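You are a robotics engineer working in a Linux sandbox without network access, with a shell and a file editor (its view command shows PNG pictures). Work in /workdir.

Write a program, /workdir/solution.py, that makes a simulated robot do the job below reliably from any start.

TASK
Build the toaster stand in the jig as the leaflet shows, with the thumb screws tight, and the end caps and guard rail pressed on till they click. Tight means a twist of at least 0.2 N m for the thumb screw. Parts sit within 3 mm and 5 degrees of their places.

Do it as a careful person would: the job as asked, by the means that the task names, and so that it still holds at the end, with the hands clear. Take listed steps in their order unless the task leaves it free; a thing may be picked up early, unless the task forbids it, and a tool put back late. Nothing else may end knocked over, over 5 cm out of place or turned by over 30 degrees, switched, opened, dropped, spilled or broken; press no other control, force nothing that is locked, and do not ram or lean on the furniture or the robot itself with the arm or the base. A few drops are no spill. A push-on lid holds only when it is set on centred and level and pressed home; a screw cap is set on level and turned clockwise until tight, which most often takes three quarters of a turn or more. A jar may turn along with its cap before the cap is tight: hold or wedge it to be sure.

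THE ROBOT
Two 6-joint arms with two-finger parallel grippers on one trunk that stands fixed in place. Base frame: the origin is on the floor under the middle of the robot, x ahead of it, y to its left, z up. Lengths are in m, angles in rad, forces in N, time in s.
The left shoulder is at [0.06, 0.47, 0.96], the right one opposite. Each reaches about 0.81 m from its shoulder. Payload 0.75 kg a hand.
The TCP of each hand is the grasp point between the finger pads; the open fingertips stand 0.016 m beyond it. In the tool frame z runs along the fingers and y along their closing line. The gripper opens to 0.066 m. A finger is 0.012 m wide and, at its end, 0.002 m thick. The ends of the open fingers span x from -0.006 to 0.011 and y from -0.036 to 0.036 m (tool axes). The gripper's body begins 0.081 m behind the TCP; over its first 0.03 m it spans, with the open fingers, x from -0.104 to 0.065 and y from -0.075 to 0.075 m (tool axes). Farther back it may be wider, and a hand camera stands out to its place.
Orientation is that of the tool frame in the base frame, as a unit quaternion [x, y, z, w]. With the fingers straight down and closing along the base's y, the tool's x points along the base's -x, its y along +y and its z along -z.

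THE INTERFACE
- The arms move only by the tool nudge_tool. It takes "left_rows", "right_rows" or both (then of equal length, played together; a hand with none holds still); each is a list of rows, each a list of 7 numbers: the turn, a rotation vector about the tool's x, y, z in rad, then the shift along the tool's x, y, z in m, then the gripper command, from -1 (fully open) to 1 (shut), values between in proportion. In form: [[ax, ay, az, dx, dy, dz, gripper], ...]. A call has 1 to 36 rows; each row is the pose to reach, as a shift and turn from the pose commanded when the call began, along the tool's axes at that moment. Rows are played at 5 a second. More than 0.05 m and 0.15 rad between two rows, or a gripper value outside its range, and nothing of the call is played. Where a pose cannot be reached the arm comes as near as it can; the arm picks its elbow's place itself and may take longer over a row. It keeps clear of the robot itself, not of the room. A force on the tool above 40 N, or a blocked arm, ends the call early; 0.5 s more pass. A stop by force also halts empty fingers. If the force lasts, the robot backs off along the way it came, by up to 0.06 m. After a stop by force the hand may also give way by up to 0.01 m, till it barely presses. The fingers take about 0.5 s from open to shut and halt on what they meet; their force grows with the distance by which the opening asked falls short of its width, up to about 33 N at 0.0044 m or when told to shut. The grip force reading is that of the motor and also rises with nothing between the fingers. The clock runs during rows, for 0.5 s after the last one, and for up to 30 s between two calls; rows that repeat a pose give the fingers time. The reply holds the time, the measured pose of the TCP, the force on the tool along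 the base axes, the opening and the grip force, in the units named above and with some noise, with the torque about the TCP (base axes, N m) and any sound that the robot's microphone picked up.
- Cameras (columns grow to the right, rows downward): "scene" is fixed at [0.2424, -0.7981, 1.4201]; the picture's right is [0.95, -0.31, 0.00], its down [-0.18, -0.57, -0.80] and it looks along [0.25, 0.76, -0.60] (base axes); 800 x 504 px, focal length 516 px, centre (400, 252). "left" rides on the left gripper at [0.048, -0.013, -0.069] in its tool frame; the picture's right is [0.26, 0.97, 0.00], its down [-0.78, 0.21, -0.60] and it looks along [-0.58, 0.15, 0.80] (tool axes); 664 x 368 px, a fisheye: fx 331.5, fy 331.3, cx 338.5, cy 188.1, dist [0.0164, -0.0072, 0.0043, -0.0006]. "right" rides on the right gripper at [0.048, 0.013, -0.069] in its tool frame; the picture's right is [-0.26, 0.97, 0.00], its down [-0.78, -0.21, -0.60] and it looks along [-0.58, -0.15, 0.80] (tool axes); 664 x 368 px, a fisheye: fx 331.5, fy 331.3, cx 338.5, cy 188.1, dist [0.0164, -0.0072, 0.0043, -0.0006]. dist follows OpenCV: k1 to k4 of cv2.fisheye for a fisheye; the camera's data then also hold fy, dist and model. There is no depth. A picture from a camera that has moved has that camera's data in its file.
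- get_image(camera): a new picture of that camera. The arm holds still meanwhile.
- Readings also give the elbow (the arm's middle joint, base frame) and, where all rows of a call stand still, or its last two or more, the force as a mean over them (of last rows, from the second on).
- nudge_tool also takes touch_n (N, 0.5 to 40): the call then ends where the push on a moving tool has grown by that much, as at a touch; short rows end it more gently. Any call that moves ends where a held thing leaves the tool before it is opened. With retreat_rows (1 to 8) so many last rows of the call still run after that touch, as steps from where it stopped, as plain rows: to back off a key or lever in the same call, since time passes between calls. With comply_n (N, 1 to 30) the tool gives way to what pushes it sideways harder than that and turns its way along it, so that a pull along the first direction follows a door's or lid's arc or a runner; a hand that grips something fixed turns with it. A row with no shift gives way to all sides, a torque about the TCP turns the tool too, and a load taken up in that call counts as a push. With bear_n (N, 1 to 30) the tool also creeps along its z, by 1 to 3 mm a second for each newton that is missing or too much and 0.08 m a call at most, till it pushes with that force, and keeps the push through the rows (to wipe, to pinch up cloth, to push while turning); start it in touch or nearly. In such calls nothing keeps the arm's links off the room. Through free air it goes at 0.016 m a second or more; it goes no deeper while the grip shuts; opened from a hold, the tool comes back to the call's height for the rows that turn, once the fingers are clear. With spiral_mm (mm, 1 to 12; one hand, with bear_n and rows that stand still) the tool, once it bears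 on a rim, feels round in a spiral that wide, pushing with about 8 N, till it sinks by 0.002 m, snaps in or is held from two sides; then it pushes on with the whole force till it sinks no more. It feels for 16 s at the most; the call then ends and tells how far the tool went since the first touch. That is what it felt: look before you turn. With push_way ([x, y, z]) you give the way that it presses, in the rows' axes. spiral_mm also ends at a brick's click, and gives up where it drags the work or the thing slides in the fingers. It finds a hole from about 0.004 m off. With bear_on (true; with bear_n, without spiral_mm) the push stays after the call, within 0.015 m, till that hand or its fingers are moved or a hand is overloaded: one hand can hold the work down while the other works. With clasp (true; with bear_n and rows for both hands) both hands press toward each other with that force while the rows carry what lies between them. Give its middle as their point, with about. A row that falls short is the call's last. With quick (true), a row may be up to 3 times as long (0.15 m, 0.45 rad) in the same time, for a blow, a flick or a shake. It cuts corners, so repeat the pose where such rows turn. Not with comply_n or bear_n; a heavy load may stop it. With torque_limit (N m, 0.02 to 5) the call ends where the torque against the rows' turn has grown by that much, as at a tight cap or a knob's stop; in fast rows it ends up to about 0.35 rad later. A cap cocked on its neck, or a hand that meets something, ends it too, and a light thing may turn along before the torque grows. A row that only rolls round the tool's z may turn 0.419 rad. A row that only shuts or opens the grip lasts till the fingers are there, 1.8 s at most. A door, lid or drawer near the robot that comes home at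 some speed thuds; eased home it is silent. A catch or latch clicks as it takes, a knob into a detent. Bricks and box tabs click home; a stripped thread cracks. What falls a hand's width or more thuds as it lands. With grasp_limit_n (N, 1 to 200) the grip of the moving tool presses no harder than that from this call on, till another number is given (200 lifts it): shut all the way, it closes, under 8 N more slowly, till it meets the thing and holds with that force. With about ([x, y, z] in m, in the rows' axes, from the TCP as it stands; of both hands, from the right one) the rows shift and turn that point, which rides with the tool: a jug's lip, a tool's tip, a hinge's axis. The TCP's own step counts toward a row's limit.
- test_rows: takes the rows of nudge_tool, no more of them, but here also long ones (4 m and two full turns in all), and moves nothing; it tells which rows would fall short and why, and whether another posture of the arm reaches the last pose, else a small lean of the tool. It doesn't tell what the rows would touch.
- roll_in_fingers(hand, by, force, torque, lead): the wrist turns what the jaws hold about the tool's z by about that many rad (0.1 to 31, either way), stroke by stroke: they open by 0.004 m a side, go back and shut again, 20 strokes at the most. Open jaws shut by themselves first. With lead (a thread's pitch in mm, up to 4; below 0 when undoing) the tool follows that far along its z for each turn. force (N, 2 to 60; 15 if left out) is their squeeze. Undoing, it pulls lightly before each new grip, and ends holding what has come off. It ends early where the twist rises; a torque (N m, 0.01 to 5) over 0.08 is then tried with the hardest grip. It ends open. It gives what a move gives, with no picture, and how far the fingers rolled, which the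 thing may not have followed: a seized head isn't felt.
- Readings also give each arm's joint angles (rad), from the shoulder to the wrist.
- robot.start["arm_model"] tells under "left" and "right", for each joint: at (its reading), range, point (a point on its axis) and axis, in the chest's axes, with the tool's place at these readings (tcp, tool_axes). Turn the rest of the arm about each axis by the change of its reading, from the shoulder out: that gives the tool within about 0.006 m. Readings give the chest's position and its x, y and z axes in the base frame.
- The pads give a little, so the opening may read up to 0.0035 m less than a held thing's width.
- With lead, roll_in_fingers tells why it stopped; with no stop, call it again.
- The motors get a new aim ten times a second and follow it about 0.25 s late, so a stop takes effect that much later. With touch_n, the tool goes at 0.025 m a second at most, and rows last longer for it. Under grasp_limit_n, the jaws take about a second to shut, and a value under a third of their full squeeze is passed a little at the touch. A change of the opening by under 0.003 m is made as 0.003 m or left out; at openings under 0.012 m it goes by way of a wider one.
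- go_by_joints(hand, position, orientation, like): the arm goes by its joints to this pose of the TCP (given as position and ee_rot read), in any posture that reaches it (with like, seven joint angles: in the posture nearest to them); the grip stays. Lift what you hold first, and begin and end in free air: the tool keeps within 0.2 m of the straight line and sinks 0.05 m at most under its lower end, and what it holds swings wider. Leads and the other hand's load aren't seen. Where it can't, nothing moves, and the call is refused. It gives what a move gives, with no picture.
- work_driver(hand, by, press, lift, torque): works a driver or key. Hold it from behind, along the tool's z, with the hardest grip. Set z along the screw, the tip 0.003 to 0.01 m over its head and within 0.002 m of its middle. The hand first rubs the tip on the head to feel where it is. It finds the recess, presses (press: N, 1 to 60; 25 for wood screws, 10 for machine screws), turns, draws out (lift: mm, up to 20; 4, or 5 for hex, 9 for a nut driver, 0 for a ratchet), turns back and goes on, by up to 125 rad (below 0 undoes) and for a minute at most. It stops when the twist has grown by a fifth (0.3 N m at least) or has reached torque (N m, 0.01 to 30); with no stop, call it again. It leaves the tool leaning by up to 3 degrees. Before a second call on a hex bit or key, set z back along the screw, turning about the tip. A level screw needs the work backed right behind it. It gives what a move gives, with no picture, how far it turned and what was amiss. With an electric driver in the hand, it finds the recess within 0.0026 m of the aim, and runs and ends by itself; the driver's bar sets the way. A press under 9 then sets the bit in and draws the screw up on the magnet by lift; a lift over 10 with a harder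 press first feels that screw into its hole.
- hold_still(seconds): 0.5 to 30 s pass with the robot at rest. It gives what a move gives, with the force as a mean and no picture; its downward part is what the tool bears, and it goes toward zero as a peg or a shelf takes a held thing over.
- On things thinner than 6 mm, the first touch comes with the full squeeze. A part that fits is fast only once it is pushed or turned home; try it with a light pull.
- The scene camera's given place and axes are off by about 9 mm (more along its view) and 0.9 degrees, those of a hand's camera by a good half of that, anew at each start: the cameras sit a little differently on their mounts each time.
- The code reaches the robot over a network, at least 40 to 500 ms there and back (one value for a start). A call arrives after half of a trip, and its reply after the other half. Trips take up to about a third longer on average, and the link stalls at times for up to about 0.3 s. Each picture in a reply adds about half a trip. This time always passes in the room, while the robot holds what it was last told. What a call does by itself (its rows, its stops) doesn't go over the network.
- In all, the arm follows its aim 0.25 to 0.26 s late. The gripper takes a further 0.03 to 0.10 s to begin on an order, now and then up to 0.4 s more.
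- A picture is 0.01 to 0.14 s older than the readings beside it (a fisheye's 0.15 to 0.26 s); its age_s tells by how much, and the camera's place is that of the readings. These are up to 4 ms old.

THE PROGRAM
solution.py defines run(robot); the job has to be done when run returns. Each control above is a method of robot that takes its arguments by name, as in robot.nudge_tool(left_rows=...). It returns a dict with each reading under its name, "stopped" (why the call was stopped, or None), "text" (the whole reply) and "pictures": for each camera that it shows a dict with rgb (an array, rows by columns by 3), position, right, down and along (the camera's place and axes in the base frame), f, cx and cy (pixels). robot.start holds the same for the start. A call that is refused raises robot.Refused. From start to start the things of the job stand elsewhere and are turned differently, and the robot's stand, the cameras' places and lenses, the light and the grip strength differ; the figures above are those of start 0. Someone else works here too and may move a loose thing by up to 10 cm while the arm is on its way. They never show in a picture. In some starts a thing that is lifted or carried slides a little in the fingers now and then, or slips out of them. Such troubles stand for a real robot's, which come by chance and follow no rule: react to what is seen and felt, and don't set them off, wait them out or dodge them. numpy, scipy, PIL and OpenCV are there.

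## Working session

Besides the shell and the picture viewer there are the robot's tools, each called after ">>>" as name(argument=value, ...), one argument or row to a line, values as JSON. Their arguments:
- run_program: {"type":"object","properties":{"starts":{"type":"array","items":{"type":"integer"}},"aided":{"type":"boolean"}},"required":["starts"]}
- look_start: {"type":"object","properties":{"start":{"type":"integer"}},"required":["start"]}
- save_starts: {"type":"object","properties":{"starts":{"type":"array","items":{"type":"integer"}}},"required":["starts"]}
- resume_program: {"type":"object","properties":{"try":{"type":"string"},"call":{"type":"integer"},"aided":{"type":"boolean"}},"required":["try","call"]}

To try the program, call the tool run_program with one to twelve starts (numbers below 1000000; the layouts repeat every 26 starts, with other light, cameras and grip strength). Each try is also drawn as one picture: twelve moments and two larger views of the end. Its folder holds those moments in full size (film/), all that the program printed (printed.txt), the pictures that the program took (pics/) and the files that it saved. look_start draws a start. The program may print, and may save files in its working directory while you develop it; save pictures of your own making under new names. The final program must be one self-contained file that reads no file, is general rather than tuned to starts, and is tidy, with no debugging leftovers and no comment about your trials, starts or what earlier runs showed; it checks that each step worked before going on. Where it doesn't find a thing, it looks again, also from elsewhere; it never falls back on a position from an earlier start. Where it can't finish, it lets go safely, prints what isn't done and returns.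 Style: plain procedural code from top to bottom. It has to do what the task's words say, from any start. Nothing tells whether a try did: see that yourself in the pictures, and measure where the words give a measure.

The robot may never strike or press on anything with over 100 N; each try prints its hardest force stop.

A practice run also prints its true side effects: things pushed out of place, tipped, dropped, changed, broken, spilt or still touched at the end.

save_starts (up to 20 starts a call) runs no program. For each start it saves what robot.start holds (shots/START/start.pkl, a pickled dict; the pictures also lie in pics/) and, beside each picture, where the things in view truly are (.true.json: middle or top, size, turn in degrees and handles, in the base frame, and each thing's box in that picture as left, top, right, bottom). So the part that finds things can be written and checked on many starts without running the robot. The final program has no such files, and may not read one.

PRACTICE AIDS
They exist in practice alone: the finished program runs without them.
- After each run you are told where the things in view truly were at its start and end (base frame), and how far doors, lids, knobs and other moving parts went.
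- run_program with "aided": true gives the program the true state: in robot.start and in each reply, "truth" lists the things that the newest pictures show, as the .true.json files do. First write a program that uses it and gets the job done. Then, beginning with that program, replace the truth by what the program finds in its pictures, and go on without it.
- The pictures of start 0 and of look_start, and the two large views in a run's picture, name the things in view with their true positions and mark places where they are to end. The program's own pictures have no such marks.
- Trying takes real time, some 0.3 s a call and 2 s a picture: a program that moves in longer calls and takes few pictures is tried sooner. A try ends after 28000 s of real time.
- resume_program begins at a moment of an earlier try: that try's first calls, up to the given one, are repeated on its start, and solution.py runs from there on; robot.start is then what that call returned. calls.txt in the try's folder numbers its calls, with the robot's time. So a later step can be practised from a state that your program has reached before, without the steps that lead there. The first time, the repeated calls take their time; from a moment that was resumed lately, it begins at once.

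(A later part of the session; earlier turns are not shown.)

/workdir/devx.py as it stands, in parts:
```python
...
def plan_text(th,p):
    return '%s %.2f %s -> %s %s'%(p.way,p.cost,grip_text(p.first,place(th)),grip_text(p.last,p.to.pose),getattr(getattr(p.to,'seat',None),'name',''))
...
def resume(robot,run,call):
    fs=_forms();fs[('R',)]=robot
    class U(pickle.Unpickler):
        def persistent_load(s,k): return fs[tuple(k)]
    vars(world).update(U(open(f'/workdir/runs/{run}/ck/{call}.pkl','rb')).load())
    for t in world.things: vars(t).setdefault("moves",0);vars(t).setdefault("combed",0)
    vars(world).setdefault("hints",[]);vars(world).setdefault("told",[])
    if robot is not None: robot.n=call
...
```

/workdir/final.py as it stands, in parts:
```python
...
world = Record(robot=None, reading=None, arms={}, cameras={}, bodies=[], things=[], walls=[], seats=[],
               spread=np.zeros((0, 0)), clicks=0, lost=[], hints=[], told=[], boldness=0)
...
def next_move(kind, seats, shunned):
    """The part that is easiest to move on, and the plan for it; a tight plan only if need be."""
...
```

```bash
cd /workdir && cat src/a_base.py src/d_arms.py; grep -n "def room_gap" -A14 src/*.py; grep -n "def gaps_to" -A22 src/*.py
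```

```text
import itertools
import os

os.environ.setdefault("OPENBLAS_NUM_THREADS", "1")

from types import SimpleNamespace as Record

import cv2
import numpy as np
from scipy.spatial.distance import cdist
from scipy.spatial.transform import Rotation

cv2.setNumThreads(1)

MM = 0.001
DEG = np.pi / 180
HANDS = ("left", "right")
X, Y, Z = np.eye(3)
RANDOM = np.random.default_rng(0)
def trace(*a): pass  #D
def mark_point(*a): pass  #D


# ---------------------------------------------------------------- poses

def unit(v):
    v = np.asarray(v, float)
    return v / np.maximum(np.linalg.norm(v, axis=-1, keepdims=True), 1e-12)


def norm(v):
    return float(np.linalg.norm(v))


def skew(v):
    return np.array([[0, -v[2], v[1]], [v[2], 0, -v[0]], [-v[1], v[0], 0.0]])


def turn(rotvec):
    return cv2.Rodrigues(np.asarray(rotvec, float))[0]


def rotvec_of(R):
    return Rotation.from_matrix(R).as_rotvec()


def pose(p=(0, 0, 0), R=None):
    T = np.eye(4)
    T[:3, 3] = p
    if R is not None:
        T[:3, :3] = R
    return T


def inverse(T):
    return np.linalg.inv(T)


def carry(T, points):
    return np.asarray(points, float) @ T[:3, :3].T + T[:3, 3]


def shifted(T, shift):
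    return pose(T[:3, 3] + shift, T[:3, :3])


def turned(T, rotvec, about=None):
    """T turned in the base frame about a point, by default its own origin."""
    about = T[:3, 3] if about is None else np.asarray(about)
    R = turn(rotvec)
    return pose(about + R @ (T[:3, 3] - about), R @ T[:3, :3])


def moved(T, step):
    """T after a step: a turn about its origin and a shift, in the base frame."""
    return pose(T[:3, 3] + step[3:], turn(step[:3]) @ T[:3, :3])


def step_between(A, B):
    return np.concatenate([rotvec_of(B[:3, :3] @ A[:3, :3].T), B[:3, 3] - A[:3, 3]])


def step_at(source, target):
    """Matrix that restates a small step about one point as a step about another."""
    M = np.eye(6)
    M[3:, :3] = -skew(np.asarray(target) - source)
    return M


def both(R):
    M = np.zeros((6, 6))
    M[:3, :3] = M[3:, 3:] = R
    return M


def yaw_of(T):
    return float(np.arctan2(T[1, 0], T[0, 0]))


def axes_from(z, y):
    """Axes with this z, and with y as near to the given one as it can be."""
    z = unit(z)
    x = unit(np.cross(y, z))
    return np.column_stack([x, np.cross(z, x), z])


def any_axes(z):
    return axes_from(z, Y if abs(unit(z)[1]) < 0.9 else X)


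# ---------------------------------------------------------------- shapes (sizes in mm)

def loft(bottom, top, tone):
    """Convex piece between two outlines with the same number of corners."""
    n = len(bottom)
    corners = np.vstack([bottom, top]).astype(float) * MM
    faces = [list(range(n)), list(range(n, 2 * n))]
    faces += [[i, (i + 1) % n, n + (i + 1) % n, n + i] for i in range(n)]
    middle = corners.mean(0)
    planes = []
    for face in faces:
        c = corners[face] - corners[face].mean(0)
        normal = unit(np.cross(c, np.roll(c, -1, 0)).sum(0))
        normal *= np.sign(normal @ (corners[face].mean(0) - middle))
        planes.append([*normal, (corners[face] @ normal).mean()])
    planes = np.array(planes)
    edges = []
    for i in range(n):
        j = (i + 1) % n
        edges += [(i, j, 0, 2 + i), (n + i, n + j, 1, 2 + i), (i, n + i, 2 + (i - 1) % n, 2 + i)]
    lines = [(corners[a], corners[b], planes[f, :3], planes[g, :3]) for a, b, f, g in edges]
    return Record(corners=corners, planes=planes, lines=lines, tone=tone, rounding=0.0, smooth=False)


def oblong(x, y, half_x, half_y, z):
    return [(x + a * half_x, y + b * half_y, z) for a, b in ((-1, -1), (1, -1), (1, 1), (-1, 1))]


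def box(x, y, half_x, half_y, low, high, tone):
    return loft(oblong(x, y, half_x, half_y, low), oblong(x, y, half_x, half_y, high), tone)


def circle(centre, radius, axis=Z, n=20):
    a = np.arange(n) * 2 * np.pi / n
    return np.asarray(centre) + radius * np.column_stack([np.cos(a), np.sin(a), 0 * a]) @ any_axes(axis).T


def rod(a, b, radius, tone, end_radius=None, n=20):
    axis = np.subtract(b, a)
    piece = loft(circle(a, radius, axis, n), circle(b, end_radius or radius, axis, n), tone)
    piece.rounding, piece.smooth = radius * MM if norm(axis[:2]) == 0 else 0.0, tone != "brass"
    return piece


def mark(outline, normal=Z, closed=True):
    """Outline drawn on a face, such as the rim of a hole."""
    c = np.asarray(outline, float) * MM
    lines = [(a, b, normal, normal) for a, b in zip(c, np.roll(c, -1, 0) if closed else c[1:])]
    return Record(corners=c, planes=None, lines=lines, tone="mark", smooth=False)


TONES = ("mark", "dark", "orange", "teal", "brass", "white", "steel", "wood", "plain")
TONE_WEIGHTS = np.array([0, 0.7, 4, 2, 1, 0.5, 0, 0.7, 0])


def scattered(points, count):
    """Some of the points, as far from each other as can be."""
    chosen, gaps = [], np.linalg.norm(points - points.mean(0), axis=1)
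    for _ in range(count):
        chosen.append(points[gaps.argmax()])
        gaps = np.minimum(gaps if len(chosen) > 1 else 9, np.linalg.norm(points - chosen[-1], axis=1))
    return np.array(chosen, np.float32)


def shape(pieces, pitch=1.0):
    """Points along the edges of the pieces, and the planes that bound them."""
    solids = [p for p in pieces if p.planes is not None]
    rows = []
    for piece in pieces:
        own = []
        for a, b, left, right in piece.lines if piece.tone != "plain" else []:
            n = max(1, int(norm(b - a) / (pitch * MM) + 0.4))
            at = a + (np.arange(n)[:, None] + 0.5) / n * (b - a)
            rest = [*unit(b - a), *left, *right, norm(b - a) / n, TONES.index(piece.tone),
                    piece.smooth or 0.8 < left @ right < 0.999]
            own.append(np.hstack([at, np.tile(rest, (n, 1))]))
        if own:
            own = np.vstack(own)
            for other in solids:
                if other is not piece and piece.planes is not None:
                    inside = (own[:, :3] @ other.planes[:, :3].T < other.planes[:, 3] - 0.02 * MM).all(1)
                    own = own[~inside]
            rows.append(own)
    rows = np.vstack(rows) if rows else np.zeros((0, 15))
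    planes = np.zeros((len(solids), 12, 4))
    for i, piece in enumerate(solids):
        sides = len(piece.planes) - 2
        kept = [0, 1] + [2 + k * sides // 10 for k in range(10)]
        planes[i] = piece.planes[kept]
    middles = np.array([p.corners.mean(0) for p in solids])
    radii = np.array([np.linalg.norm(p.corners - m, axis=1).max() for p, m in zip(solids, middles)])
    corners = np.vstack([p.corners for p in pieces])
    boxes = np.array([[*(p.corners.min(0) + p.corners.max(0)) / 2, *np.ptp(p.corners, axis=0) / 2, p.rounding] for p in solids])
    centre = np.average(boxes[:, :3], 0, boxes[:, 3:6].prod(1)) if solids else None
    return Record(points=rows[:, :3], tangents=rows[:, 3:6], left=rows[:, 6:9], right=rows[:, 9:12],
                  pitch=rows[:, 12], tone=rows[:, 13].astype(int), smooth=rows[:, 14] > 0,
                  rank=(np.arange(len(rows)) * 0.618034) % 1, planes=planes, middles=middles, radii=radii, centre=centre,
                  corners=corners, boxes=boxes.astype(np.float32), low=corners.min(0), high=corners.max(0),
                  balls=np.pad(scattered(rows[:, :3], 100), ((0, 0), (0, 1))) if len(rows) else None)


def middle_of(form, T):
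    return carry(T, (form.low + form.high) / 2)


def placed_planes(form, T):
    normals = form.planes[..., :3] @ T[:3, :3].T
    return np.concatenate([normals, form.planes[..., 3:] + (normals @ T[:3, 3])[..., None]], -1)


def gather(placed):
    """The convex pieces of several placed shapes in one record."""
    if not placed:
        return Record(planes=np.zeros((0, 12, 4)), middles=np.zeros((0, 3)), radii=np.zeros(0))
    return Record(planes=np.concatenate([placed_planes(f, T) for f, T in placed]),
                  middles=np.vstack([carry(T, f.middles) for f, T in placed]),
                  radii=np.concatenate([f.radii for f, _ in placed]))


def joined(*records):
    return Record(**{name: np.concatenate([getattr(record, name) for record in records]) for name in vars(records[0])})


def crossings(eye, rays, length, pieces, margin):
    """How far each ray goes before it enters a piece, grown by the margin; its length if it enters none."""
    to = pieces.middles - eye
    along = rays @ to.T
    reach = pieces.radii + max(margin, 0) * 3
    near = ((to ** 2).sum(1) - along ** 2 < reach ** 2) & (along - reach < length[:, None]) & (along > -reach)
    i, k = np.nonzero(near)
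    room = (pieces.planes[..., 3] + margin - pieces.planes[..., :3] @ eye)[k]
    rate = np.einsum("nfc,nc->nf", pieces.planes[k, :, :3], rays[i])
    at = room / np.where(np.abs(rate) < 1e-9, 1e-9, rate)
    enter = np.where(rate <= -1e-9, at, 0).max(1)
    leave = np.where(rate > -1e-9, at, 9).min(1)
    out = length.copy()
    np.minimum.at(out, i[enter < leave], enter[enter < leave])
    return out


def hidden(eye, points, pieces, margin):
    """Which points lie behind a piece, grown by the margin, as seen from the eye."""
    length = np.linalg.norm(points - eye, axis=1)
    return crossings(eye, unit(points - eye), length, pieces, margin) < length - 0.5 * MM - 2 * max(margin, 0)


# ---------------------------------------------------------------- the arms

LOW = np.array([-3.0, -1.7, 0.42, -2.85, 0.15, -3.0])
HIGH = np.array([3.0, 1.24, 3.05, 2.85, 2.16, 3.0])
UPPER_ARM = np.array([0.0596, 0, 0.3])
FOREARM, HAND_LENGTH = 0.3, 0.2


def spin(angle, axis):
    """Turns by one or many angles about y (axis 1) or z (axis 2)."""
    R = np.zeros(np.shape(angle) + (3, 3))
    i, j = (axis + 1) % 3, (axis + 2) % 3
    R[..., axis, axis] = 1
    R[..., i, i] = R[..., j, j] = np.cos(angle)
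    R[..., j, i] = np.sin(angle)
    R[..., i, j] = -np.sin(angle)
    return R


def chain(arm, q, shoulder):
    """The links of an arm for one or many sets of joint angles."""
    q = np.asarray(q)
    upper = spin(arm.sign * q[..., 0], 2) @ spin(q[..., 1], 1)
    fore = upper @ spin(q[..., 2], 1)
    bent = fore @ spin(arm.sign * q[..., 3], 2) @ spin(q[..., 4], 1)
    elbow = shoulder + upper @ UPPER_ARM
    wrist = elbow + FOREARM * fore[..., 2]
    tool = np.zeros(q.shape[:-1] + (4, 4))
    tool[..., :3, :3] = bent @ spin(arm.sign * q[..., 5], 2)
    tool[..., :3, 3] = wrist + HAND_LENGTH * bent[..., 2]
    tool[..., 3, 3] = 1
    axes = [arm.sign * Z + 0 * elbow, upper[..., 1], upper[..., 1], arm.sign * fore[..., 2], bent[..., 1],
            arm.sign * bent[..., 2]]
    points = [shoulder + 0 * elbow] * 2 + [elbow] + [wrist] * 3
    return Record(upper=upper, fore=fore, shoulder=shoulder, elbow=elbow, wrist=wrist, tool=tool,
                  axes=np.stack(axes, -2), points=np.stack(points, -2))


def joint_rates(links):
    """How the tool turns and shifts with each joint."""
    return np.vstack([links.axes.T, np.cross(links.axes, links.tool[:3, 3] - links.points).T])


def joints_for(arm, T, shoulder):
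    """Joint angles for one or many poses of the tool; a pose out of reach gets a negative elbow angle."""
    w = T[..., :3, 3] - HAND_LENGTH * T[..., :3, 2] - shoulder
    upper = norm(UPPER_ARM)
    cosine = ((w ** 2).sum(-1) - upper ** 2 - FOREARM ** 2) / (2 * upper * FOREARM)
    bend = np.arccos(np.clip(cosine, -1, 1))
    crook = np.arctan2(UPPER_ARM[0], UPPER_ARM[2])
    waist = np.arctan2(w[..., 1], w[..., 0])
    lean = np.arctan2(np.hypot(w[..., 0], w[..., 1]), w[..., 2]) - crook
    lean -= np.arctan2(FOREARM * np.sin(bend), upper + FOREARM * np.cos(bend))
    M = np.swapaxes(spin(waist, 2) @ spin(lean + bend + crook, 1), -1, -2) @ T[..., :3, :3]
    return np.stack([arm.sign * waist, lean, np.where(cosine > 1, 1 - cosine, bend + crook),
                     arm.sign * np.arctan2(M[..., 1, 2], M[..., 0, 2]), np.arccos(np.clip(M[..., 2, 2], -1, 1)),
                     arm.sign * np.arctan2(M[..., 2, 1], -M[..., 2, 0])], -1)


def weight_torques(links, load):
    """The torques that the links' weights and a load at the fingers put on the joints."""
    along = links.tool[..., :3, 2]
    masses = [(1, 0.79, links.shoulder + 0.68 * (links.elbow - links.shoulder)),
              (2, 0.73, links.elbow + 0.63 * (links.wrist - links.elbow)),
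              (4, 0.76, links.wrist + 0.09 * along), (4, load, links.tool[..., :3, 3])]
    total = 0
    for last, mass, centre in masses:
        lever = np.cross(centre[..., None, :] - links.points, -Z)
        total = total + 9.81 * mass * (lever * links.axes).sum(-1) * (np.arange(6) <= last)
    return total


# The errors of an arm: offsets of its joints, their give under weight, the shift of its shoulder,
# and a small turn and shift of the tool that fades and comes anew as the arm moves.
OFFSETS, GIVE, SHIFT, DRIFT = slice(0, 6), slice(6, 12), slice(12, 15), slice(15, 21)
DRIFT_SIZE = np.array([0.15 * DEG] * 3 + [0.7 * MM] * 3)
ERROR_SIZE = np.concatenate([np.array([1.2, 1, 1.2, 2.5, 2.5, 3]) * DEG, np.array([0, 0.1, 0.2, 0.3, 0.3, 0]) * DEG,
                             [7 * MM] * 3, DRIFT_SIZE])


def load_of(arm):
    return arm.held.mass * arm.borne if arm.held else 0.0


def joint_errors(arm, q):
    return arm.errors[OFFSETS] + arm.errors[GIVE] * weight_torques(chain(arm, q, arm.shoulder), load_of(arm))


def true_shoulder(arm):
    return arm.shoulder + arm.errors[SHIFT]


def true_links(arm, q=None):
    """The links where they truly are at these readings of the joints, by default the present ones."""
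    q = arm.q if q is None else q
    links = chain(arm, q + joint_errors(arm, q), true_shoulder(arm))
    links.tool[..., :3, :3] = turn(arm.errors[DRIFT][:3]) @ links.tool[..., :3, :3]
    links.tool[..., :3, 3] += arm.errors[DRIFT][3:]
    return links


def readings_for(arm, T):
    """The readings of the joints at which the tool truly has these poses."""
    T = np.array(T)
    T[..., :3, :3] = turn(-arm.errors[DRIFT][:3]) @ T[..., :3, :3]
    T[..., :3, 3] -= arm.errors[DRIFT][3:]
    q = joints_for(arm, T, true_shoulder(arm))
    return q - joint_errors(arm, q)


def leeway(q):
    """How far joint angles are from the nearest limit; negative beyond it."""
    return np.minimum(q - LOW, HIGH - q).min(-1)


def read_joints(arm, reading):
    """The joint angles, made sharper by the finer readings of the tool's pose."""
    q = np.delete(reading[arm.name + "_joint angles"], 2).astype(float)
    links = chain(arm, q, arm.shoulder)
    tool = pose(reading[arm.name + "_position"], Rotation.from_quat(reading[arm.name + "_ee_rot"]).as_matrix())
    weight = np.array([1.0] * 3 + [7.0] * 3)
    rates = joint_rates(links) * weight[:, None]
    return q + np.linalg.solve(rates.T @ rates + np.eye(6), rates.T @ (weight * step_between(links.tool, tool)))
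src/f_plan.py:79:def room_gap(balls, placed):
src/f_plan.py-80-    """For each set of balls, its least distance from the table and some placed shapes."""
src/f_plan.py-81-    flat = balls.reshape(-1, 4)
src/f_plan.py-82-    return np.minimum(flat[:, 2] - flat[:, 3] - TABLE, gaps_to(flat, placed)).reshape(balls.shape[:-1]).min(-1)
src/f_plan.py-83-
src/f_plan.py-84-
src/f_plan.py-85-def ball_gap(balls, others):
src/f_plan.py-86-    """For each set of balls, its least distance from some other balls."""
src/f_plan.py-87-    flat = balls.reshape(-1, 4)
src/f_plan.py-88-    gaps = np.full(len(flat), FAR)
src/f_plan.py-89-    low, high = (others[:, :3] - others[:, 3:]).min(0) - FAR, (others[:, :3] + others[:, 3:]).max(0) + FAR
src/f_plan.py-90-    near = ((flat[:, :3] + flat[:, 3:] > low) & (flat[:, :3] - flat[:, 3:] < high)).all(1)
src/f_plan.py-91-    if near.any():
src/f_plan.py-92-        gaps[near] = (cdist(flat[near, :3], others[:, :3]) - others[:, 3]).min(1) - flat[near, 3]
src/f_plan.py-93-    return np.minimum(gaps.reshape(balls.shape[:-1]).min(-1), FAR)
src/f_plan.py:48:def gaps_to(balls, placed):
src/f_plan.py-49-    """Distance of each ball from the nearest of some placed shapes, up to FAR."""
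src/f_plan.py-50-    centres, radii = np.ascontiguousarray(balls[:, :3].T, np.float32), balls[:, 3].astype(np.float32)
src/f_plan.py-51-    gaps = np.full(len(balls), FAR, np.float32)
src/f_plan.py-52-    if not len(balls):
src/f_plan.py-53-        return gaps
src/f_plan.py-54-    low, high = centres.min(1) - radii.max() - FAR, centres.max(1) + radii.max() + FAR
src/f_plan.py-55-    for form, T in placed:
src/f_plan.py-56-        middle, half = carry(T, (form.low + form.high) / 2), (form.high - form.low) / 2
src/f_plan.py-57-        if (np.abs(middle - (low + high) / 2) > (high - low) / 2 + np.abs(T[:3, :3]) @ half).any():
src/f_plan.py-58-            continue
src/f_plan.py-59-        local = T[:3, :3].T.astype(np.float32) @ (centres - T[:3, 3:].astype(np.float32))
src/f_plan.py-60-        x, y, z = (np.abs(local[k] - float(form.low[k] + half[k])) - float(half[k]) for k in range(3))
src/f_plan.py-61-        near = np.nonzero(np.maximum(np.maximum(x, y), z) < radii + gaps)[0]
src/f_plan.py-62-        if len(near):
src/f_plan.py-63-            rounding = form.boxes[:, 6:]
src/f_plan.py-64-            x, y, z = (np.abs(local[k, near] - form.boxes[:, k, None]) - form.boxes[:, 3 + k, None] for k in range(3))
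src/f_plan.py-65-            flat = box_gap(x + rounding, y + rounding) - rounding
src/f_plan.py-66-            gaps[near] = np.minimum(gaps[near], box_gap(flat, z).min(0) - radii[near])
src/f_plan.py-67-    return gaps
src/f_plan.py-68-
src/f_plan.py-69-
src/f_plan.py-70-def box_gap(a, b):
```

```bash
cd /workdir && cat src/l_hands.py
```

```text
# ---------------------------------------------------------------- keeping track

PADS = np.array([0.003, 0, 0.008])


def landmarks():
    return [thing for thing in world.things if thing.kind not in SMALL and not in_hand(thing)]


def look_at(camera, *things, but=None):
    """Take a picture and fit the large things and these to it; gives the view."""
    return look(camera, [*(other for other in landmarks() if not any(other is thing for thing in (*things, but))), *things])


def watch(arm, thing, points, before, close=False):
    """A picture of some points of a thing from a new side, in a list that is empty if the hand finds no way to one."""
    near, far = (0.1, 0.22) if close or thing.kind in SMALL else (0.2, 0.38)
    eyes = [view.pose[:3, 3] for view in before]
    if arm.held or not (go_to_see(arm, points, near, far, eyes, 10 * DEG) or go_to_see(arm, points, far, 2 * far, eyes, 10 * DEG)):
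        return []
    return [look_at(arm.name, but=thing)]


def take_views(thing, views):
    for view in views:
        measure_things(view, [thing])
        trace("view", view.camera, view.fits[thing.name], snap(view))  #D
    take_reading(world.reading)


def doubt_between(thing, other, points):
    """How unsure the places of some of a thing's points are, sideways, as seen from another body."""
    T, rates = place(thing), rates_between(thing, other)
    sideways = [(step_at(T[:3, 3], point) @ rates)[3:5] for point in carry(T, points)]
    return max(np.sqrt(np.linalg.eigvalsh(J @ world.spread @ J.T)[-1]) for J in sideways)


def unsettle_stand():
    for thing in landmarks():
        if thing.done or thing.kind == "jig":
            unsettle(thing, 0.1, 0.4)


def slip_of(thing, turn_deg, shift_mm):
    """The spread of a held thing that may have turned about the closing line and slid between the pads."""
    tool = place(thing.parent)
    M = step_at(carry(tool, PADS), place(thing)[:3, 3]) @ both(tool[:3, :3])
    pried = 2.5 if thing.kind in ("shelf", "rail") else 1
    return M @ size_of(turn_deg * np.array([0.4 * pried, 1, 0.4]), shift_mm * np.array([1, 0.3, 1])) @ M.T


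def swings_in_hand(arm, attempt):
    """Poses into which the held thing may have swung about the closing line; more of them with each attempt."""
    swings = (0, 20, -20, 45, -45, 75, -75) if arm.held.kind in SMALL else (0, 10, -10, 22, -22, 34, -34, 46, -46, 60, -60)
    return [turned(place(arm.held), swing * DEG * arm.pose[:3, 1], carry(arm.pose, PADS)) for swing in swings[:3 + 4 * attempt]]


def best_fit(thing, views, starts, spread):
    return max((fit_near(thing, views, start, spread) for start in starts), key=lambda each: each.merit)


def see_snapped(arm):
    """A brace held by its edges has snapped flat between the pads; its holes show which way it has rolled."""
    thing, views = arm.held, [look_at(arm.name)]
    T, pads = place(thing), carry(arm.pose, PADS)
    for end in carry(T, tips_of("brace")):
        views += watch(other_arm(arm), thing, end + np.outer((0, 0.015), Z), views, close=True)
    flat = turned(T, np.arctan2(T[:3, 2] @ arm.pose[:3, 1], T[:3, 1] @ arm.pose[:3, 1]) * T[:3, 0])
    starts = [turned(flat, swing * DEG * arm.pose[:3, 1], pads) for swing in (0, 8, -8, 18, -18)]
    flat = best_fit(thing, views, starts, slip_of(thing, 6, 4)).pose
    options = [flat, turned(flat, np.pi / 2 * flat[:3, 0])]
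    holes = [np.array([lay_on([view], BRACE_HOLES, T, size_of(0.1, 0.7), thing_hulls(thing))[2:] for view in views]) for T in options]
    trace("holes", holes[0].ravel(), holes[1].ravel())  #D
    thing.pose = inverse(arm.pose) @ options[int(np.argmax([(seen[:, 0] - 0.45) @ seen[:, 1] for seen in holes]))]
    arm.width, thing.lodged = 15 * MM, False
    loosen(thing, slip_of(thing, 1.5, 1.5))
    take_views(thing, views)
    raise Trouble("it has snapped round in the fingers")


def see_mouth(cap, views):
    """A cap looks much alike from both ends; turn it over if the pictures show its mouth at the other one."""
    signs = np.zeros(2)
    for view in views:
        refresh(view)
        for k, T in enumerate((place(cap), variants("cap", place(cap))[-1])):
            fit, count = lay_on([view], CAP_MOUTH, T, size_of(0.5, 0.35), thing_hulls(cap))[2:]
            signs[k] += (fit - 0.58) * count * (count >= 20)
    take_reading(world.reading)
    trace("mouth", signs)  #D
    if signs[1] > signs[0] + 3:
        cap.pose = turned(cap.pose, np.pi * cap.pose[:3, 0], middle_of(cap.form, cap.pose))
        loosen(cap, slack_of(cap, place(cap), 1.5))
        take_views(cap, views)


def see_held(arm, views=None):
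    """Find how the held thing sits in the fingers; if it seems to have shifted, the other hand looks too."""
    if arm.held.kind == "brace" and arm.width > 0.02 and arm.opening < 0.0155:
        see_snapped(arm)
    thing, views = arm.held, views or [look_at(arm.name)]
    slack = 2.5 if thing.kind in SMALL else 1.5
    for attempt in range(4):
        best = near = fit_near(thing, views, place(thing), slip_of(thing, slack, 1.5))
        if near.fit < 0.72 and near.count >= 12:
            far = best_fit(thing, views, swings_in_hand(arm, attempt), slip_of(thing, 4 * slack, 4))
            best = far if far.fit > near.fit + 0.1 and far.merit > near.merit else near
            trace("held far", far.fit, far.count, step_between(place(thing), far.pose) * np.repeat([1 / DEG, 1 / MM], 3))  #D
        trace("held", near.fit, near.count, in_hand_text(arm))  #D
        if near.fit > 0.58 or near.count < 12 if best is near else best.fit > np.clip(near.fit + 0.2, 0.5, 0.62) and len(views) > 1:
            if best is not near:
                thing.pose = inverse(arm.pose) @ best.pose
            loosen(thing, slip_of(thing, slack, 1.5))
            take_views(thing, views)
            if thing.kind == "cap":
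                see_mouth(thing, views)
            return
        for view in views[-1:]: snap(view)  #D
        if attempt < 3:
            views = views + watch(other_arm(arm), thing, carry(arm.pose, PADS), views)
    if thing.kind in SMALL:
        set_aside(arm)
    raise Trouble("it has shifted in the fingers")


def see_rail(arm, views):
    """Find the held rail in the other hand's pictures; it rolls about its wire, which its own hand cannot see."""
    rail, T, pads = arm.held, place(arm.held), carry(arm.pose, PADS)
    roll = step_at(pads, T[:3, 3]) @ np.append(3 * DEG * T[:3, 0], (0, 0, 0))
    spread, best = slip_of(rail, 2, 1.5) + np.outer(roll, roll) + size_of(0.5, (1.5, 1.5, 3)), Record(pose=T, fit=0)
    for width in (1, 1, 2, 4) if views else ():
        starts = [turned(T, swing * arm.pose[:3, 1], pads) for swing in RANDOM.normal(0, 4 * width * DEG, 25)]
        starts = [turned(start, RANDOM.normal(0, 8 * width * DEG) * start[:3, 0], pads) for start in starts]
        best = best_fit(rail, views, [best_fit(rail, views, starts + [best.pose] * 4, spread).pose] * 8, 0.3 * spread)
        trace("rail", best.fit, best.count, step_between(T, best.pose) * np.repeat([1 / DEG, 1 / MM], 3))  #D
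        if best.fit > 0.82:
            break
    if best.fit < 0.64:
        raise Trouble("it has shifted in the fingers")
    rail.pose = inverse(arm.pose) @ turned(T, step_between(T, best.pose)[:3], pads)
    loosen(rail, slack_of(rail, best.pose, 2))
    learn(rates_between(rail, mounted("shelf")[0]), step_between(place(rail), best.pose), slack_of(rail, best.pose, 0.2))


# ---------------------------------------------------------------- taking and leaving

def go_to(arm, T):
    """Travel to a pose; if the other arm is in the way, it makes room."""
    q, other = readings_for(arm, T), other_arm(arm)
    if leeway(q) < -0.08:
        raise Trouble("it is out of reach")
    if not other.held and gap_between(arm, q) < FAR:
        park(other)
    wide = ((0.036, 800), (0.029, 2000)) if load_of(arm) > HEAVY else ()
    if not travel(arm, q, (*wide, (0.025, 400), (0.019, 1200), (0.013, 1200))):
        if not other.held:
            park(other)
        if not travel(arm, q, ((0.013, 1200), (0.008, 2400))):
            raise Trouble("there is no way there")


def approach(arm, target, back, tolerance):
    """Bring the pads to a pose, or to some way before it, along the fingers."""
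    return bring(arm, backed(target, back), [PADS], target[:3, 2], tolerance, 3)


def close_on(thing, grip):
    """Go for a thing and shut the fingers on it."""
    arm, opening = grip.arm, grip.width + 2 * grip.margin
    arm.grip = grip_for(opening)
    go_to(arm, backed(place(thing) @ grip.tool, BACK_OFF))
    if in_hand(thing):
        loosen(thing, slip_of(thing, 1.5, 1.5))
    else:
        unsettle(thing, 1.5 if thing.kind in SMALL else 0.4, 1.5)
    for back, tolerance in ((0.02, 1.5 * MM), (0, 1.2 * MM)):
        view = look_at(arm.name, thing)
        trace("before", thing.name, view.fits[thing.name], snap(view))  #D
        if belies(view, thing):
            trouble = "it is not where it was"
            break
        if not approach(arm, place(thing) @ grip.tool, back, tolerance):
            trouble = "the fingers have met something"
            break
    else:
        set_grip(arm, 1.0)
        arm.width, arm.grip_cost, trouble = grip.width, grip.cost, "the fingers have missed it"
        trace("shut", arm.opening / MM, "of", grip.width / MM)  #D
        if max(grip.width - 4.5 * MM, 0.3 * grip.width) < arm.opening < grip.width + 1.6 * MM:
            return
        set_grip(arm, grip_for(max(opening, arm.opening + 0.006)))
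    glide(arm, backed(place(thing) @ grip.tool, BACK_OFF))
    if not in_hand(thing) and thing.kind != "jig":
        forget(thing)
    raise Trouble(trouble)


def note_held(arm, thing, grip):
    """The fingers have drawn the thing between them."""
    attach(thing, arm)
    arm.held, arm.borne, wanted = thing, 1.0, inverse(grip.tool)
    loosen(thing, slip_of(thing, 1.5, 1))
    step = step_at(thing.pose[:3, 3], PADS) @ step_between(thing.pose, wanted)
    rates = np.zeros((3, len(world.spread)))
    rates[:, thing.slot] = step_at(thing.pose[:3, 3], PADS)[[0, 2, 4]]
    world.spread[thing.slot, thing.slot] += np.diag([step[0], 0, step[2], 0, step[4], 0]) ** 2
    learn(rates, step[[0, 2, 4]], np.diag([1.5 * DEG, 1.5 * DEG, 0.5 * MM]) ** 2)
    thing.G0 = (arm, thing.pose.copy())  #D


def let_go(arm, opening, parent=None, spread=None):
    """Open the fingers, wider where there is room, and back off along them."""
    thing, way = arm.held, np.array([backed(arm.pose, share * BACK_OFF) for share in (0, 0.5, 1)])
    if room_gap(hand_at(arm, way, np.full(3, opening + 0.02)), obstacles([thing])).min() > 8 * MM:
        opening += 0.02
    if thing:
        attach(thing, parent)
        loosen(thing, size_of(1.5, 1.5) if spread is None else spread, middle_of(thing.form, place(thing)))
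    arm.held = None
    set_grip(arm, grip_for(opening))
    glide(arm, backed(arm.pose, BACK_OFF))


def wiggle(arm, start, target, radius, twist=0.0):
    """Go from one pose to another in a widening and narrowing spiral."""
    step, shares = step_between(start, target), np.linspace(0, 1, 24)
    sizes, angles = np.sin((0.25 + 0.75 * shares) * np.pi), 23 * shares * np.pi / 4
    poses = [moved(start, share * step + size * np.array([0, 0, twist * np.sin(0.6 * a), radius * np.cos(a), radius * np.sin(a), 0]))
             for share, size, a in zip(shares, sizes, angles)]
    follow(arm, readings_for(arm, poses), free=False)


def way_out(thing):
    """The first shift that lifts a thing most freely from among the others."""
    arm, placed = in_hand(thing), obstacles([thing])
    ways = [Z, unit(0.1 * Z - arm.pose[:3, 2])] + [unit((np.cos(a), np.sin(a), rise)) for rise in (2, 0.8) for a in np.arange(8) * np.pi / 4]
    balls = np.vstack([placed_balls(place(thing), thing.form.balls), placed_balls(arm.pose, hand_balls(arm, arm.opening))])
    before = room_gap(balls[:, None], placed)
    steps = np.linspace(0.15, 1, 7) * PICK_LIFTS[thing.kind]
    rubbing = [np.maximum(np.minimum(before, 2 * MM) - room_gap((balls + np.append(way, 0) * steps[:, None, None])[:, :, None], placed),
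                          0).max(1).sum() + 0.01 * (1 - way[2]) for way in ways]
    return ways[int(np.argmin(rubbing))] * PICK_LIFTS[thing.kind]


def comes_along(arm, tray, height):
    """Whether a tray has risen with the part that is being drawn out of it."""
    unsettle(tray, 0.4, 1.5)
    views, T = [look_at(arm.name)], place(tray)
    M = step_at(middle_of(arm.held.form, place(arm.held)), T[:3, 3])
    lying = fit_near(tray, views, T, slack_of(tray, T, 1))
    risen = lying if lying.fit > 0.72 else fit_near(tray, views, raised(T, 0.8 * height), M @ size_of(250 * height, 300 * height) @ M.T)
    trace("tray", lying.fit, lying.count, risen.fit, snap(views[0]))  #D
    return risen.fit > max(lying.fit + 0.1, 0.6)


def draw_out(arm, bearer):
    """Lift the held part out of its hole; if it binds there, set it back and shake it loose."""
    thing, start, tray = arm.held, arm.pose, bearer if "tray" in bearer.kind else None
    for radius in np.array([2.5 * (thing.kind == "rail" or not tray), 2.5, 3.5, 4.5]) * MM:
        last = start
        for height in (0.011, 0.024):
            if radius:
                wiggle(arm, last, raised(start, height), radius, 1.5 * DEG)
            else:
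                glide(arm, raised(start, height), speed=0.2)
            last = raised(start, height)
            if tray and comes_along(arm, tray, height):
                break
        else:
            return glide(arm, raised(start, PICK_LIFTS[thing.kind]), speed=0.25)
        glide(arm, start, speed=0.15, free=False)
    let_go(arm, arm.width + 2 * MARGINS[-1], tray)
    raise Trouble("it sticks in its tray")


def draw_forth(shelf, grip):
    """Draw the shelf along its tray to where the fingers can come straight down on its pocket."""
    arm, tray = grip.arm, shelf.parent
    close_on(shelf, grip)
    start = shelf.home = place(shelf)
    note_held(arm, shelf, grip)
    arm.borne, hold = 0.4, inverse(shelf.pose)
    glide(arm, raised(start, 0.004) @ hold, raised(drawn_forth(start), 0.004) @ hold, speed=0.15, free=False)
    arm.borne = 0.0
    glide(arm, drawn_forth(start) @ hold, speed=0.15, free=False)
    let_go(arm, grip.width + 2 * grip.margin)
    set_place(shelf, drawn_forth(start), size_of((0.2, 0.2, 3), (4, 4, 0.4)))
    if tray:
        unsettle(tray, 0.5, 2)
    if not shows(look_at(arm.name), shelf):
        forget(shelf)
        raise Trouble("it has not come along")


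def rake(thing, plan):
    """Press the tips of the shut fingers lightly on a thing and drag it along."""
    arm, shift = plan.first.arm, plan.to.pose[:3, 3] - place(thing)[:3, 3]
    arm.grip, thing.raked = 1.0, thing.raked + 1
    go_to(arm, backed(place(thing) @ plan.first.tool, BACK_OFF))
    unsettle(thing, 1.5, 1.5)
    if not belies(look_at(arm.name, thing), thing):
        T = place(thing) @ plan.first.tool
        approach(arm, raised(T, 0.003), 0, 1.5 * MM)
        glide(arm, raised(T, -0.004), shifted(raised(T, -0.004), shift), shifted(raised(T, 0.004), shift), speed=0.15, free=False)
        glide(arm, backed(arm.pose, BACK_OFF))
        set_place(thing, shifted(place(thing), shift), size_of((1, 1, 10), (4, 4, 0.5)), thing.parent)
    arm.grip = -1.0
    forget(thing)


def slide_jig(socket, target):
    """Draw the jig along the table till one of its front sockets is at a place, in short steps and watching it."""
    jig, pull, stops = things_of("jig")[0], np.zeros(3), 0
    plan = drawing_plan(jig, [jig.pose], grips_of("jig").tools[:, 1, 3] * socket[1] > 0)
    if not plan:
        raise Trouble("the jig's socket is out of reach")
    arm = plan.first.arm
    close_on(jig, plan.first)
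    hold = inverse(jig.pose) @ arm.pose
    for _ in range(20):
        rest, before = (target - carry(jig.pose, socket)) * (1, 1, 0), arm.pose[:3, 3]
        trace("slide", rest / MM, pull, yaw_of(jig.pose) / DEG, np.array(world.reading[arm.name + "_force"]))  #D
        if norm(rest) < 3.5 * MM or arm.opening < 0.02 or stops > 1:
            break
        step = min(norm(rest), 0.007) * unit(rest)
        aim = aims_for(arm, readings_for(arm, [shifted(jig.pose @ hold, step)]))[0] + give_under(arm, pull, carry(arm.pose, PADS))
        stops += bool(play(arm, np.linspace(arm.aim, aim, 5)[[1, 2, 3, 4, 4]], free=False)["stopped"])
        went = (arm.pose[:3, 3] - before) * (1, 1, 0)
        pull, jig.pose = pull + 450 * (step - went), shifted(jig.pose, went)
        pull *= min(1, 24 / max(norm(pull), 1))
        for thing in landmarks():
            if thing.parent is None:
                unsettle(thing, *((0.3 + 120 * norm(went), 1 + 300 * norm(went)) if thing is jig else (0.3, 1.5)))
        unsettle_stand()
        for camera in ("scene", arm.name):
            look_at(camera)
    glide(arm, jig.pose @ hold, free=False)
    let_go(arm, plan.first.width + 2 * plan.first.margin)
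    unsettle(jig, 0.3, 1)
    look_at(arm.name)


def tip_up(arm):
    """Raise the shelf by its pocket till it all but hangs from the fingers, then lift it."""
    tools = tipping(place(arm.held)) @ inverse(arm.held.pose)
    arm.borne = 0.5
    follow(arm, paced(arm, [arm.q, *readings_for(arm, raised(tools[1:-1], -MM))], 0.4), free=False)
    arm.borne = 1.0
    glide(arm, tools[-1], speed=0.25)


def pick_up(thing, grip):
    arm, bearer = grip.arm, thing.parent
    close_on(thing, grip)
    thing.home, loose = place(thing), lies_loose(thing)
    note_held(arm, thing, grip)
    if thing.kind == "shelf":
        tip_up(arm)
    elif loose:
        glide(arm, shifted(arm.pose, way_out(thing)), speed=0.25)
    elif bearer and (thing.lodged or thing.kind in ("rail", "screw", "hook")):
        draw_out(arm, bearer)
    else:
        glide(arm, raised(arm.pose, PICK_LIFTS[thing.kind]), speed=0.25)
    trace("lifted", arm.opening / MM)  #D
    for other in world.things:
        if not other.done and other is not thing and norm(middle_of(other.form, place(other)) - thing.home[:3, 3]) < 0.2:
            unsettle(other, 0.3, 1.2 if other is bearer else 0.5)
    see_held(arm)


def carry_to(arm, T):
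    go_to(arm, T @ inverse(arm.held.pose))


def pass_over(thing, plan):
    """Pass a thing from one hand to the other in the air."""
    giver, taker = plan.first.arm, plan.last.arm
    carry_to(giver, plan.to.pose)
    views = [look_at(giver.name)]
    if thing.kind == "shelf":
        views += watch(taker, thing, carry(place(thing), [plan.last.tool[:3, 3], thing.form.centre]), [])
    see_held(giver, views)
    grip = Record(**{**vars(plan.last), "margin": MARGINS[thing.kind in SMALL]})
    close_on(thing, grip)
    giver.held = None
    set_grip(giver, grip_for(giver.width + 2 * grip.margin))
    note_held(taker, thing, grip)
    glide(giver, backed(giver.pose, BACK_OFF))
    park(giver)
    see_held(taker)


def put_down(arm, T, margin):
    """Leave the held thing at rest in a pose."""
    thing = arm.held
    carry_to(arm, raised(T, 0.03))
    see_held(arm)
    bring(arm, raised(T, 0.008) @ inverse(thing.pose), thing.pose[None, :3, 3], -Z, 2 * MM, 2)
    glide(arm, raised(T, -0.001) @ inverse(thing.pose), free=False)
    let_go(arm, arm.width + 2 * margin, spread=size_of(6, 3))
    thing.lodged, thing.moves = False, thing.moves + 1
    view = look_at(arm.name, thing)
    trace("put down", view.fits[thing.name], snap(view))  #D
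    if not shows(view, thing):
        forget(thing)
        raise Trouble("it has rolled away")
    note_bearers()


def hand_back(arm):
    """Pass the shelf to the other hand, which takes it by a pocket."""
    grips = grips_with_own(arm)
    start, end = costs_in_place(arm, grips, np.arange(len(grips.costs)) == 0), costs_in_place(other_arm(arm), grips, grips.widths < 16 * MM)
    plan = cheapest(hand_over_plan(arm.held, grips, arm, start, end) for _ in range(3))
    if not plan:
        raise Trouble("the other hand cannot take it")
    trace("PLAN back", plan_text(arm.held, plan))  #D
    pass_over(arm.held, plan)


def set_aside(arm):
    """Be rid of the held thing: a small one is let go just over a free floor, another goes back the way it came."""
    thing, spots = arm.held, np.array(floor_spots())
    if thing.kind == "shelf" and arm.width > 16 * MM:
        return hand_back(arm)
    if thing.kind in SMALL and len(spots):
        turns = Rotation.random(2500, rng=RANDOM).as_matrix()
        poses, above, beside = laid_at(thing, spots[RANDOM.integers(len(spots), size=len(turns))], turns)
        costs = 60 * (turns @ thing.form.centre)[:, 2] - 60 * (turns @ thing.form.corners.T)[:, 2].min(1)
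        costs += 6 * ramp(above, 0.012, 0.004) + 9 * (beside < MM)
        tools = raised(poses, 0.002) @ inverse(thing.pose)
        for _ in range(8):
            tight = room_gap(hand_at(arm, tools, np.full(len(tools), arm.opening + 0.016)), obstacles([thing])) < 2.5 * MM
            tools[tight, 2, 3] += 0.002
            costs += 0.6 * tight
        costs += 9 * tight + reach_cost(arm, 0, tools, raised(tools, 0.03), backed(tools, BACK_OFF))
        go_to(arm, raised(tools[costs.argmin()], 0.03))
        glide(arm, tools[costs.argmin()], speed=0.2, free=False)
    else:
        way = tipping(thing.home)[::-1] if thing.kind == "shelf" else [raised(thing.home, PICK_LIFTS[thing.kind]), thing.home]
        carry_to(arm, way[0])
        glide(arm, *(T @ inverse(thing.pose) for T in way[1:]), speed=0.2, free=False)
    let_go(arm, arm.opening + 0.016)
    forget(thing)


# ---------------------------------------------------------------- fitting a part into its seat

def gauge(arm, seat):
    """Look, also with the other hand, until it is sure enough how the held part stands to its seat."""
    thing, other, tips = arm.held, other_arm(arm), tips_of(seat.kind)
    points = np.vstack([carry(place(thing), tips), carry(raised(goal_of(seat), DEPTHS[thing.kind]), tips)])
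    views = [look_at(arm.name)]
    views += watch(other, thing, points, views)
    if seat.kind == "rail" or seat.kind == "brace" and arm.width > 0.02:
        for end in ends_of(seat.kind, raised(goal_of(seat), DEPTHS[seat.kind])) * 2:
            views += watch(other, thing, end, views, close=True)
    if seat.kind == "rail":
        return see_rail(arm, views[1:])
    see_held(arm, views)
    for _ in range(2):
        trace("doubt", doubt_between(thing, seat.base, tips) / MM)  #D
        if doubt_between(thing, seat.base, tips) > (0.8 if thing.kind in SMALL else 0.6) * MM:
            more = watch(other, thing, points, views)
            take_views(thing, more)
            views += more


def height_over(thing, goal):
    tips = tips_of(thing.kind)
    return carry(inverse(goal) @ place(thing), tips)[:, 2].mean() - tips[:, 2].mean()


def sink(arm, seat, turns):
    """Lower the held part into its seat; False if it stays on top."""
    thing, depth, opening = arm.held, DEPTHS[seat.kind], arm.opening
    goal = goal_of(seat, turns)
    tips = carry(thing.pose, tips_of(thing.kind))

    def tool_at(height):
        return raised(goal, height) @ inverse(thing.pose)

    bring(arm, tool_at(depth + 0.004), tips, -Z, 0.9 * MM, 5)
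    height, lowest = depth + 0.004, seat.rest - 3 * MM
    while height > lowest:
        lower = max(height - (0.01 if height > depth else 0.008), lowest)
        if not glide(arm, tool_at(lower), start=tool_at(height), speed=0.15, free=False):
            return False
        height = lower
        trace("sink", height / MM, "is", height_over(thing, goal) / MM, off_target(arm, tool_at(height), tips, -Z)[0] / MM, arm.opening / MM)  #D
        for radius in (2.5 * MM, 4.5 * MM, None):
            if arm.opening < opening - 3.5 * MM:
                return False
            if height_over(thing, goal) < max(height, seat.rest) + 3.5 * MM:
                break
            if radius is None:
                return False
            wiggle(arm, tool_at(height), tool_at(height), radius, 0.3 * radius / max(np.ptp(tips, axis=0).max() / 2, 0.02))
            trace("wiggled", height_over(thing, goal) / MM)  #D
        if thing.kind == "shelf" and height > 0.012 and off_target(arm, tool_at(height), tips, -Z)[0] > 1.8 * MM:
            bring(arm, tool_at(height), tips, -Z, 1.5 * MM, 2)
    return True


def misfit(seat, T):
    """How far a part at this pose is from its seat, where 1 is the most that may be."""
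    steps = np.array([step_between(goal_of(seat, k), T) for k in range(TURNS.get(seat.kind, 1))])
    if not seat.fast:
        steps[:, 5] -= np.clip(steps[:, 5], 0, seat.rest)
    if seat.kind == "screw":
        steps[:, 2] = 0
    leaning = np.linalg.norm(steps[:, :3], axis=1) / ((12 if seat.kind in SMALL else 4.5) * DEG)
    return np.maximum(leaning, np.linalg.norm(steps[:, 3:], axis=1) / (2.8 * MM)).min()


def whereabouts(thing, seat, turns, views):
    """Where the pictures show a part: in its seat, unless another pose fits them clearly better."""
    goal, depth = raised(goal_of(seat, turns), seat.rest * (not seat.fast)), DEPTHS[seat.kind]
    best = fit_near(thing, views, goal, slack_of(thing, goal, 0.8))
    best.astray = False
    if best.fit < 0.88:
        starts = [place(thing), raised(goal, depth / 3), raised(goal, 0.8 * depth)]
        if seat.kind == "rail":
            for side, tip in itertools.product(SIDES, carry(goal, tips_of("rail"))):
                starts += [turned(goal, side * 3 * DEG * Z, tip), turned(goal, side * 10 * DEG * goal[:3, 0], tip + 0.061 * Z)]
        stray = best_fit(thing, views, starts, slack_of(thing, goal, 4))
        stray.astray = misfit(seat, stray.pose) > 1
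        trace("where", best.fit, best.count, "stray", stray.fit, stray.count, step_between(goal, stray.pose) * np.repeat([1 / DEG, 1 / MM], 3))  #D
        if stray.fit > max(best.fit + 0.06, 0.6) and stray.merit > best.merit:
            best = stray
    best.seated = best.fit > 0.58 and not best.astray
    return best


def has_gone_astray(arm, seat, turns):
    """Whether the held part is seen beside its seat; the other hand looks at a brace's far end and at both of the rail's."""
    thing, views = arm.held, [look_at(name) for name in HANDS if name != arm.name or seat.kind != "rail"]
    ends = sorted(ends_of(seat.kind, goal_of(seat)), key=lambda end: -norm(end[0] - arm.pose[:3, 3]))
    for end in ends[:{"brace": 1, "rail": 2}.get(seat.kind, 0)]:
        views += watch(other_arm(arm), thing, end, [], close=True)
        snap(views[-1])  #D
    found = whereabouts(thing, seat, turns, views)
    return found.astray or found.fit < 0.5 and found.count > 100


def lift_off(arm, seat, turns):
    """Raise the held part till it is clear of its seat."""
    glide(arm, raised(arm.pose, DEPTHS[seat.kind] + 0.012 - height_over(arm.held, goal_of(seat, turns))), free=False)


def set_in(arm, seat, turns):
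    """Bring the held part over its seat and lower it in."""
    thing, clicks, planned = arm.held, world.clicks, arm.held.pose
    carry_to(arm, raised(goal_of(seat, turns), hover_of(seat.kind)))
    mark_point("hover")  #D
    for _ in range(3):
        gauge(arm, seat)
        if norm(step_between(planned, thing.pose)[:3]) > (15 if thing.kind in SMALL else 8) * DEG:
            raise Trouble("it has turned in the fingers")
        sunk = sink(arm, seat, turns)
        unsettle_stand()
        if world.clicks > clicks or sunk and not has_gone_astray(arm, seat, turns):
            return
        lift_off(arm, seat, turns)
    raise Trouble("it does not go in")


def seen_in(arm, thing, seat, turns):
    """Look whether a part that has been let go is in its seat, and from other sides if that is in doubt.

    A hook's head looks much alike from all sides, so its wire has to be seen as well.
    """
    hook, views = seat.kind == "hook", [look_at(name, but=thing) for name in HANDS]
    points = carry(goal_of(seat), HOOK_POINTS if hook else np.vstack([tips_of(seat.kind), thing.form.centre]))
    if hook:
        views = watch(arm, thing, points, views) or views
    for watcher in (arm, other_arm(arm), None):
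        found = whereabouts(thing, seat, turns, views)
        if found.seated and found.fit > 0.74 * hook or not watcher:
            break
        views += watch(watcher, thing, points, views)
    trace("seen", seat.name, found.fit, found.count, found.seated)  #D
    if found.fit > 0.58 + 0.06 * hook:
        set_place(thing, found.pose, slack_of(thing, found.pose, 1), seat.base)
        take_views(thing, views)
        return found.seated
    for view in views: snap(view)  #D
    forget(thing)
    return False
```

```bash
cd /workdir && cat > t86.py <<'E'
exec(open('/workdir/final.py').read());exec(open('/workdir/devx.py').read())
import resource,sys
LOG=open('/tmp/l.txt','w')
resume(None,sys.argv[1],int(sys.argv[2]));kind=sys.argv[3]
seats=[s for s in world.seats if s.kind==kind]
rss=lambda:resource.getrusage(0).ru_maxrss/1e3
def wrap(name):
    f=globals()[name]
    def g(*a,**k):
        b=rss();r=f(*a,**k)
        if rss()>b+15: print(name,b,rss(),[getattr(x,'shape',None) for x in a])
        return r
    globals()[name]=g
for n in 'gaps_to gap_to hand_at reach_cost room_cost costs_at hand_over_plan hands_apart grips_of weight_cost link_balls stations_for'.split(): wrap(n)
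t=time.time()
free=[s for s in seats if not s.thing]
plan,th=next_move(kind,free if kind=='hook' else free[:1],[])
print(time.time()-t,rss(),plan and plan_text(th,plan))
E
timeout 400 python t86.py 039_start153 362 screw; sed -n 1,78p src/f_plan.py
```

```text
grips_of 100.736 123.692 [None]
reach_cost 123.692 164.564 [None, None, (24, 1816, 4, 4), (24, 1816, 4, 4), (24, 1816, 4, 4)]
costs_at 123.692 164.564 [None, None, None, (24, 4, 4), None, None]
reach_cost 164.564 249.852 [None, None, (3135, 45, 4, 4), (3135, 45, 4, 4)]
hand_over_plan 164.564 330.408 [None, None, None, None, None]
reach_cost 330.408 832.448 [None, None, (245, 1816, 4, 4), (245, 1816, 4, 4), (245, 1816, 4, 4)]
costs_at 330.408 832.448 [None, None, None, None, None, (1816,)]
9.059138059616089 847.376 direct 0.67 r t49 az104 m9 [ 2  1 27] -> r t50 az75 m9 [ 2  1 27] back right thumb screw


# ---------------------------------------------------------------- keeping clear

FAR, HEAVY = 0.04, 0.15
HOLDING_TORQUES = np.array([0.5, 0.2, 0.4])


def finger_balls():
    """Balls (x, y, z, radius) that fill the finger on the side of +y, with its tip at y = 0."""
    balls, z = [], 15.0
    while z > -78:
        back, front, inner, outer = (np.interp(-z, (-16, 37, 50, 81), values) for values in (
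            (-1.5, -18.6, -23, -25), (9.4, 19.8, 29.5, 24), (0, 5.3, 6, 6), (2.1, 24, 28, 34)))
        r = (outer - inner) / 2
        balls += [(x, inner + r, z, r) for x in np.linspace(back + r, front - r, 4 if z > 5 else 3)]
        z -= max(3, 1.3 * r)
    return np.array(balls) * MM


def body_balls(sign):
    balls = [(x, y, -96, 16) for x in (-15, 15) for y in np.linspace(-60, 60, 7)]
    balls += [(x, y, z, 17) for x in (-89, -68) for y in (-8, 8) for z in (-101, -120)]
    balls += [(-45, 0, -120, 24), (0, 0, -135, 38), (0, 0, -170, 38), (0, 0, -205, 42)]
    balls += [(54, 14 * sign, -77, 17), (40, 14 * sign, -95, 14)]
    return np.array(balls, float) * MM


FINGER_BALLS = finger_balls()


def hand_balls(arm, opening):
    finger = FINGER_BALLS + (0, opening / 2, 0, 0)
    return np.vstack([finger, finger * (1, -1, 1, 1), body_balls(arm.sign)])


def placed_balls(T, balls):
    centres = balls[:, :3] @ np.swapaxes(T[..., :3, :3], -1, -2) + T[..., None, :3, 3]
    return np.concatenate([centres, np.broadcast_to(balls[:, 3:], centres.shape[:-1] + (1,))], -1)


def link_balls(links):
    share = np.linspace(0, 0.85, 6)[:, None]
    fore = links.elbow[..., None, :] + share * (links.wrist - links.elbow)[..., None, :]
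    return np.concatenate([fore, np.full(fore.shape[:-1] + (1,), 0.042)], -1)


def gaps_to(balls, placed):
    """Distance of each ball from the nearest of some placed shapes, up to FAR."""
    centres, radii = np.ascontiguousarray(balls[:, :3].T, np.float32), balls[:, 3].astype(np.float32)
    gaps = np.full(len(balls), FAR, np.float32)
    if not len(balls):
        return gaps
    low, high = centres.min(1) - radii.max() - FAR, centres.max(1) + radii.max() + FAR
    for form, T in placed:
        middle, half = carry(T, (form.low + form.high) / 2), (form.high - form.low) / 2
        if (np.abs(middle - (low + high) / 2) > (high - low) / 2 + np.abs(T[:3, :3]) @ half).any():
            continue
        local = T[:3, :3].T.astype(np.float32) @ (centres - T[:3, 3:].astype(np.float32))
        x, y, z = (np.abs(local[k] - float(form.low[k] + half[k])) - float(half[k]) for k in range(3))
        near = np.nonzero(np.maximum(np.maximum(x, y), z) < radii + gaps)[0]
        if len(near):
            rounding = form.boxes[:, 6:]
            x, y, z = (np.abs(local[k, near] - form.boxes[:, k, None]) - form.boxes[:, 3 + k, None] for k in range(3))
            flat = box_gap(x + rounding, y + rounding) - rounding
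            gaps[near] = np.minimum(gaps[near], box_gap(flat, z).min(0) - radii[near])
    return gaps


def box_gap(a, b):
    """Distance from a corner, given the distances beyond its two sides."""
    return np.sqrt(np.maximum(a, 0) ** 2 + np.maximum(b, 0) ** 2) + np.minimum(np.maximum(a, b), 0)


def gap_to(balls, form, T):
    return gaps_to(balls, [(form, T)])
```

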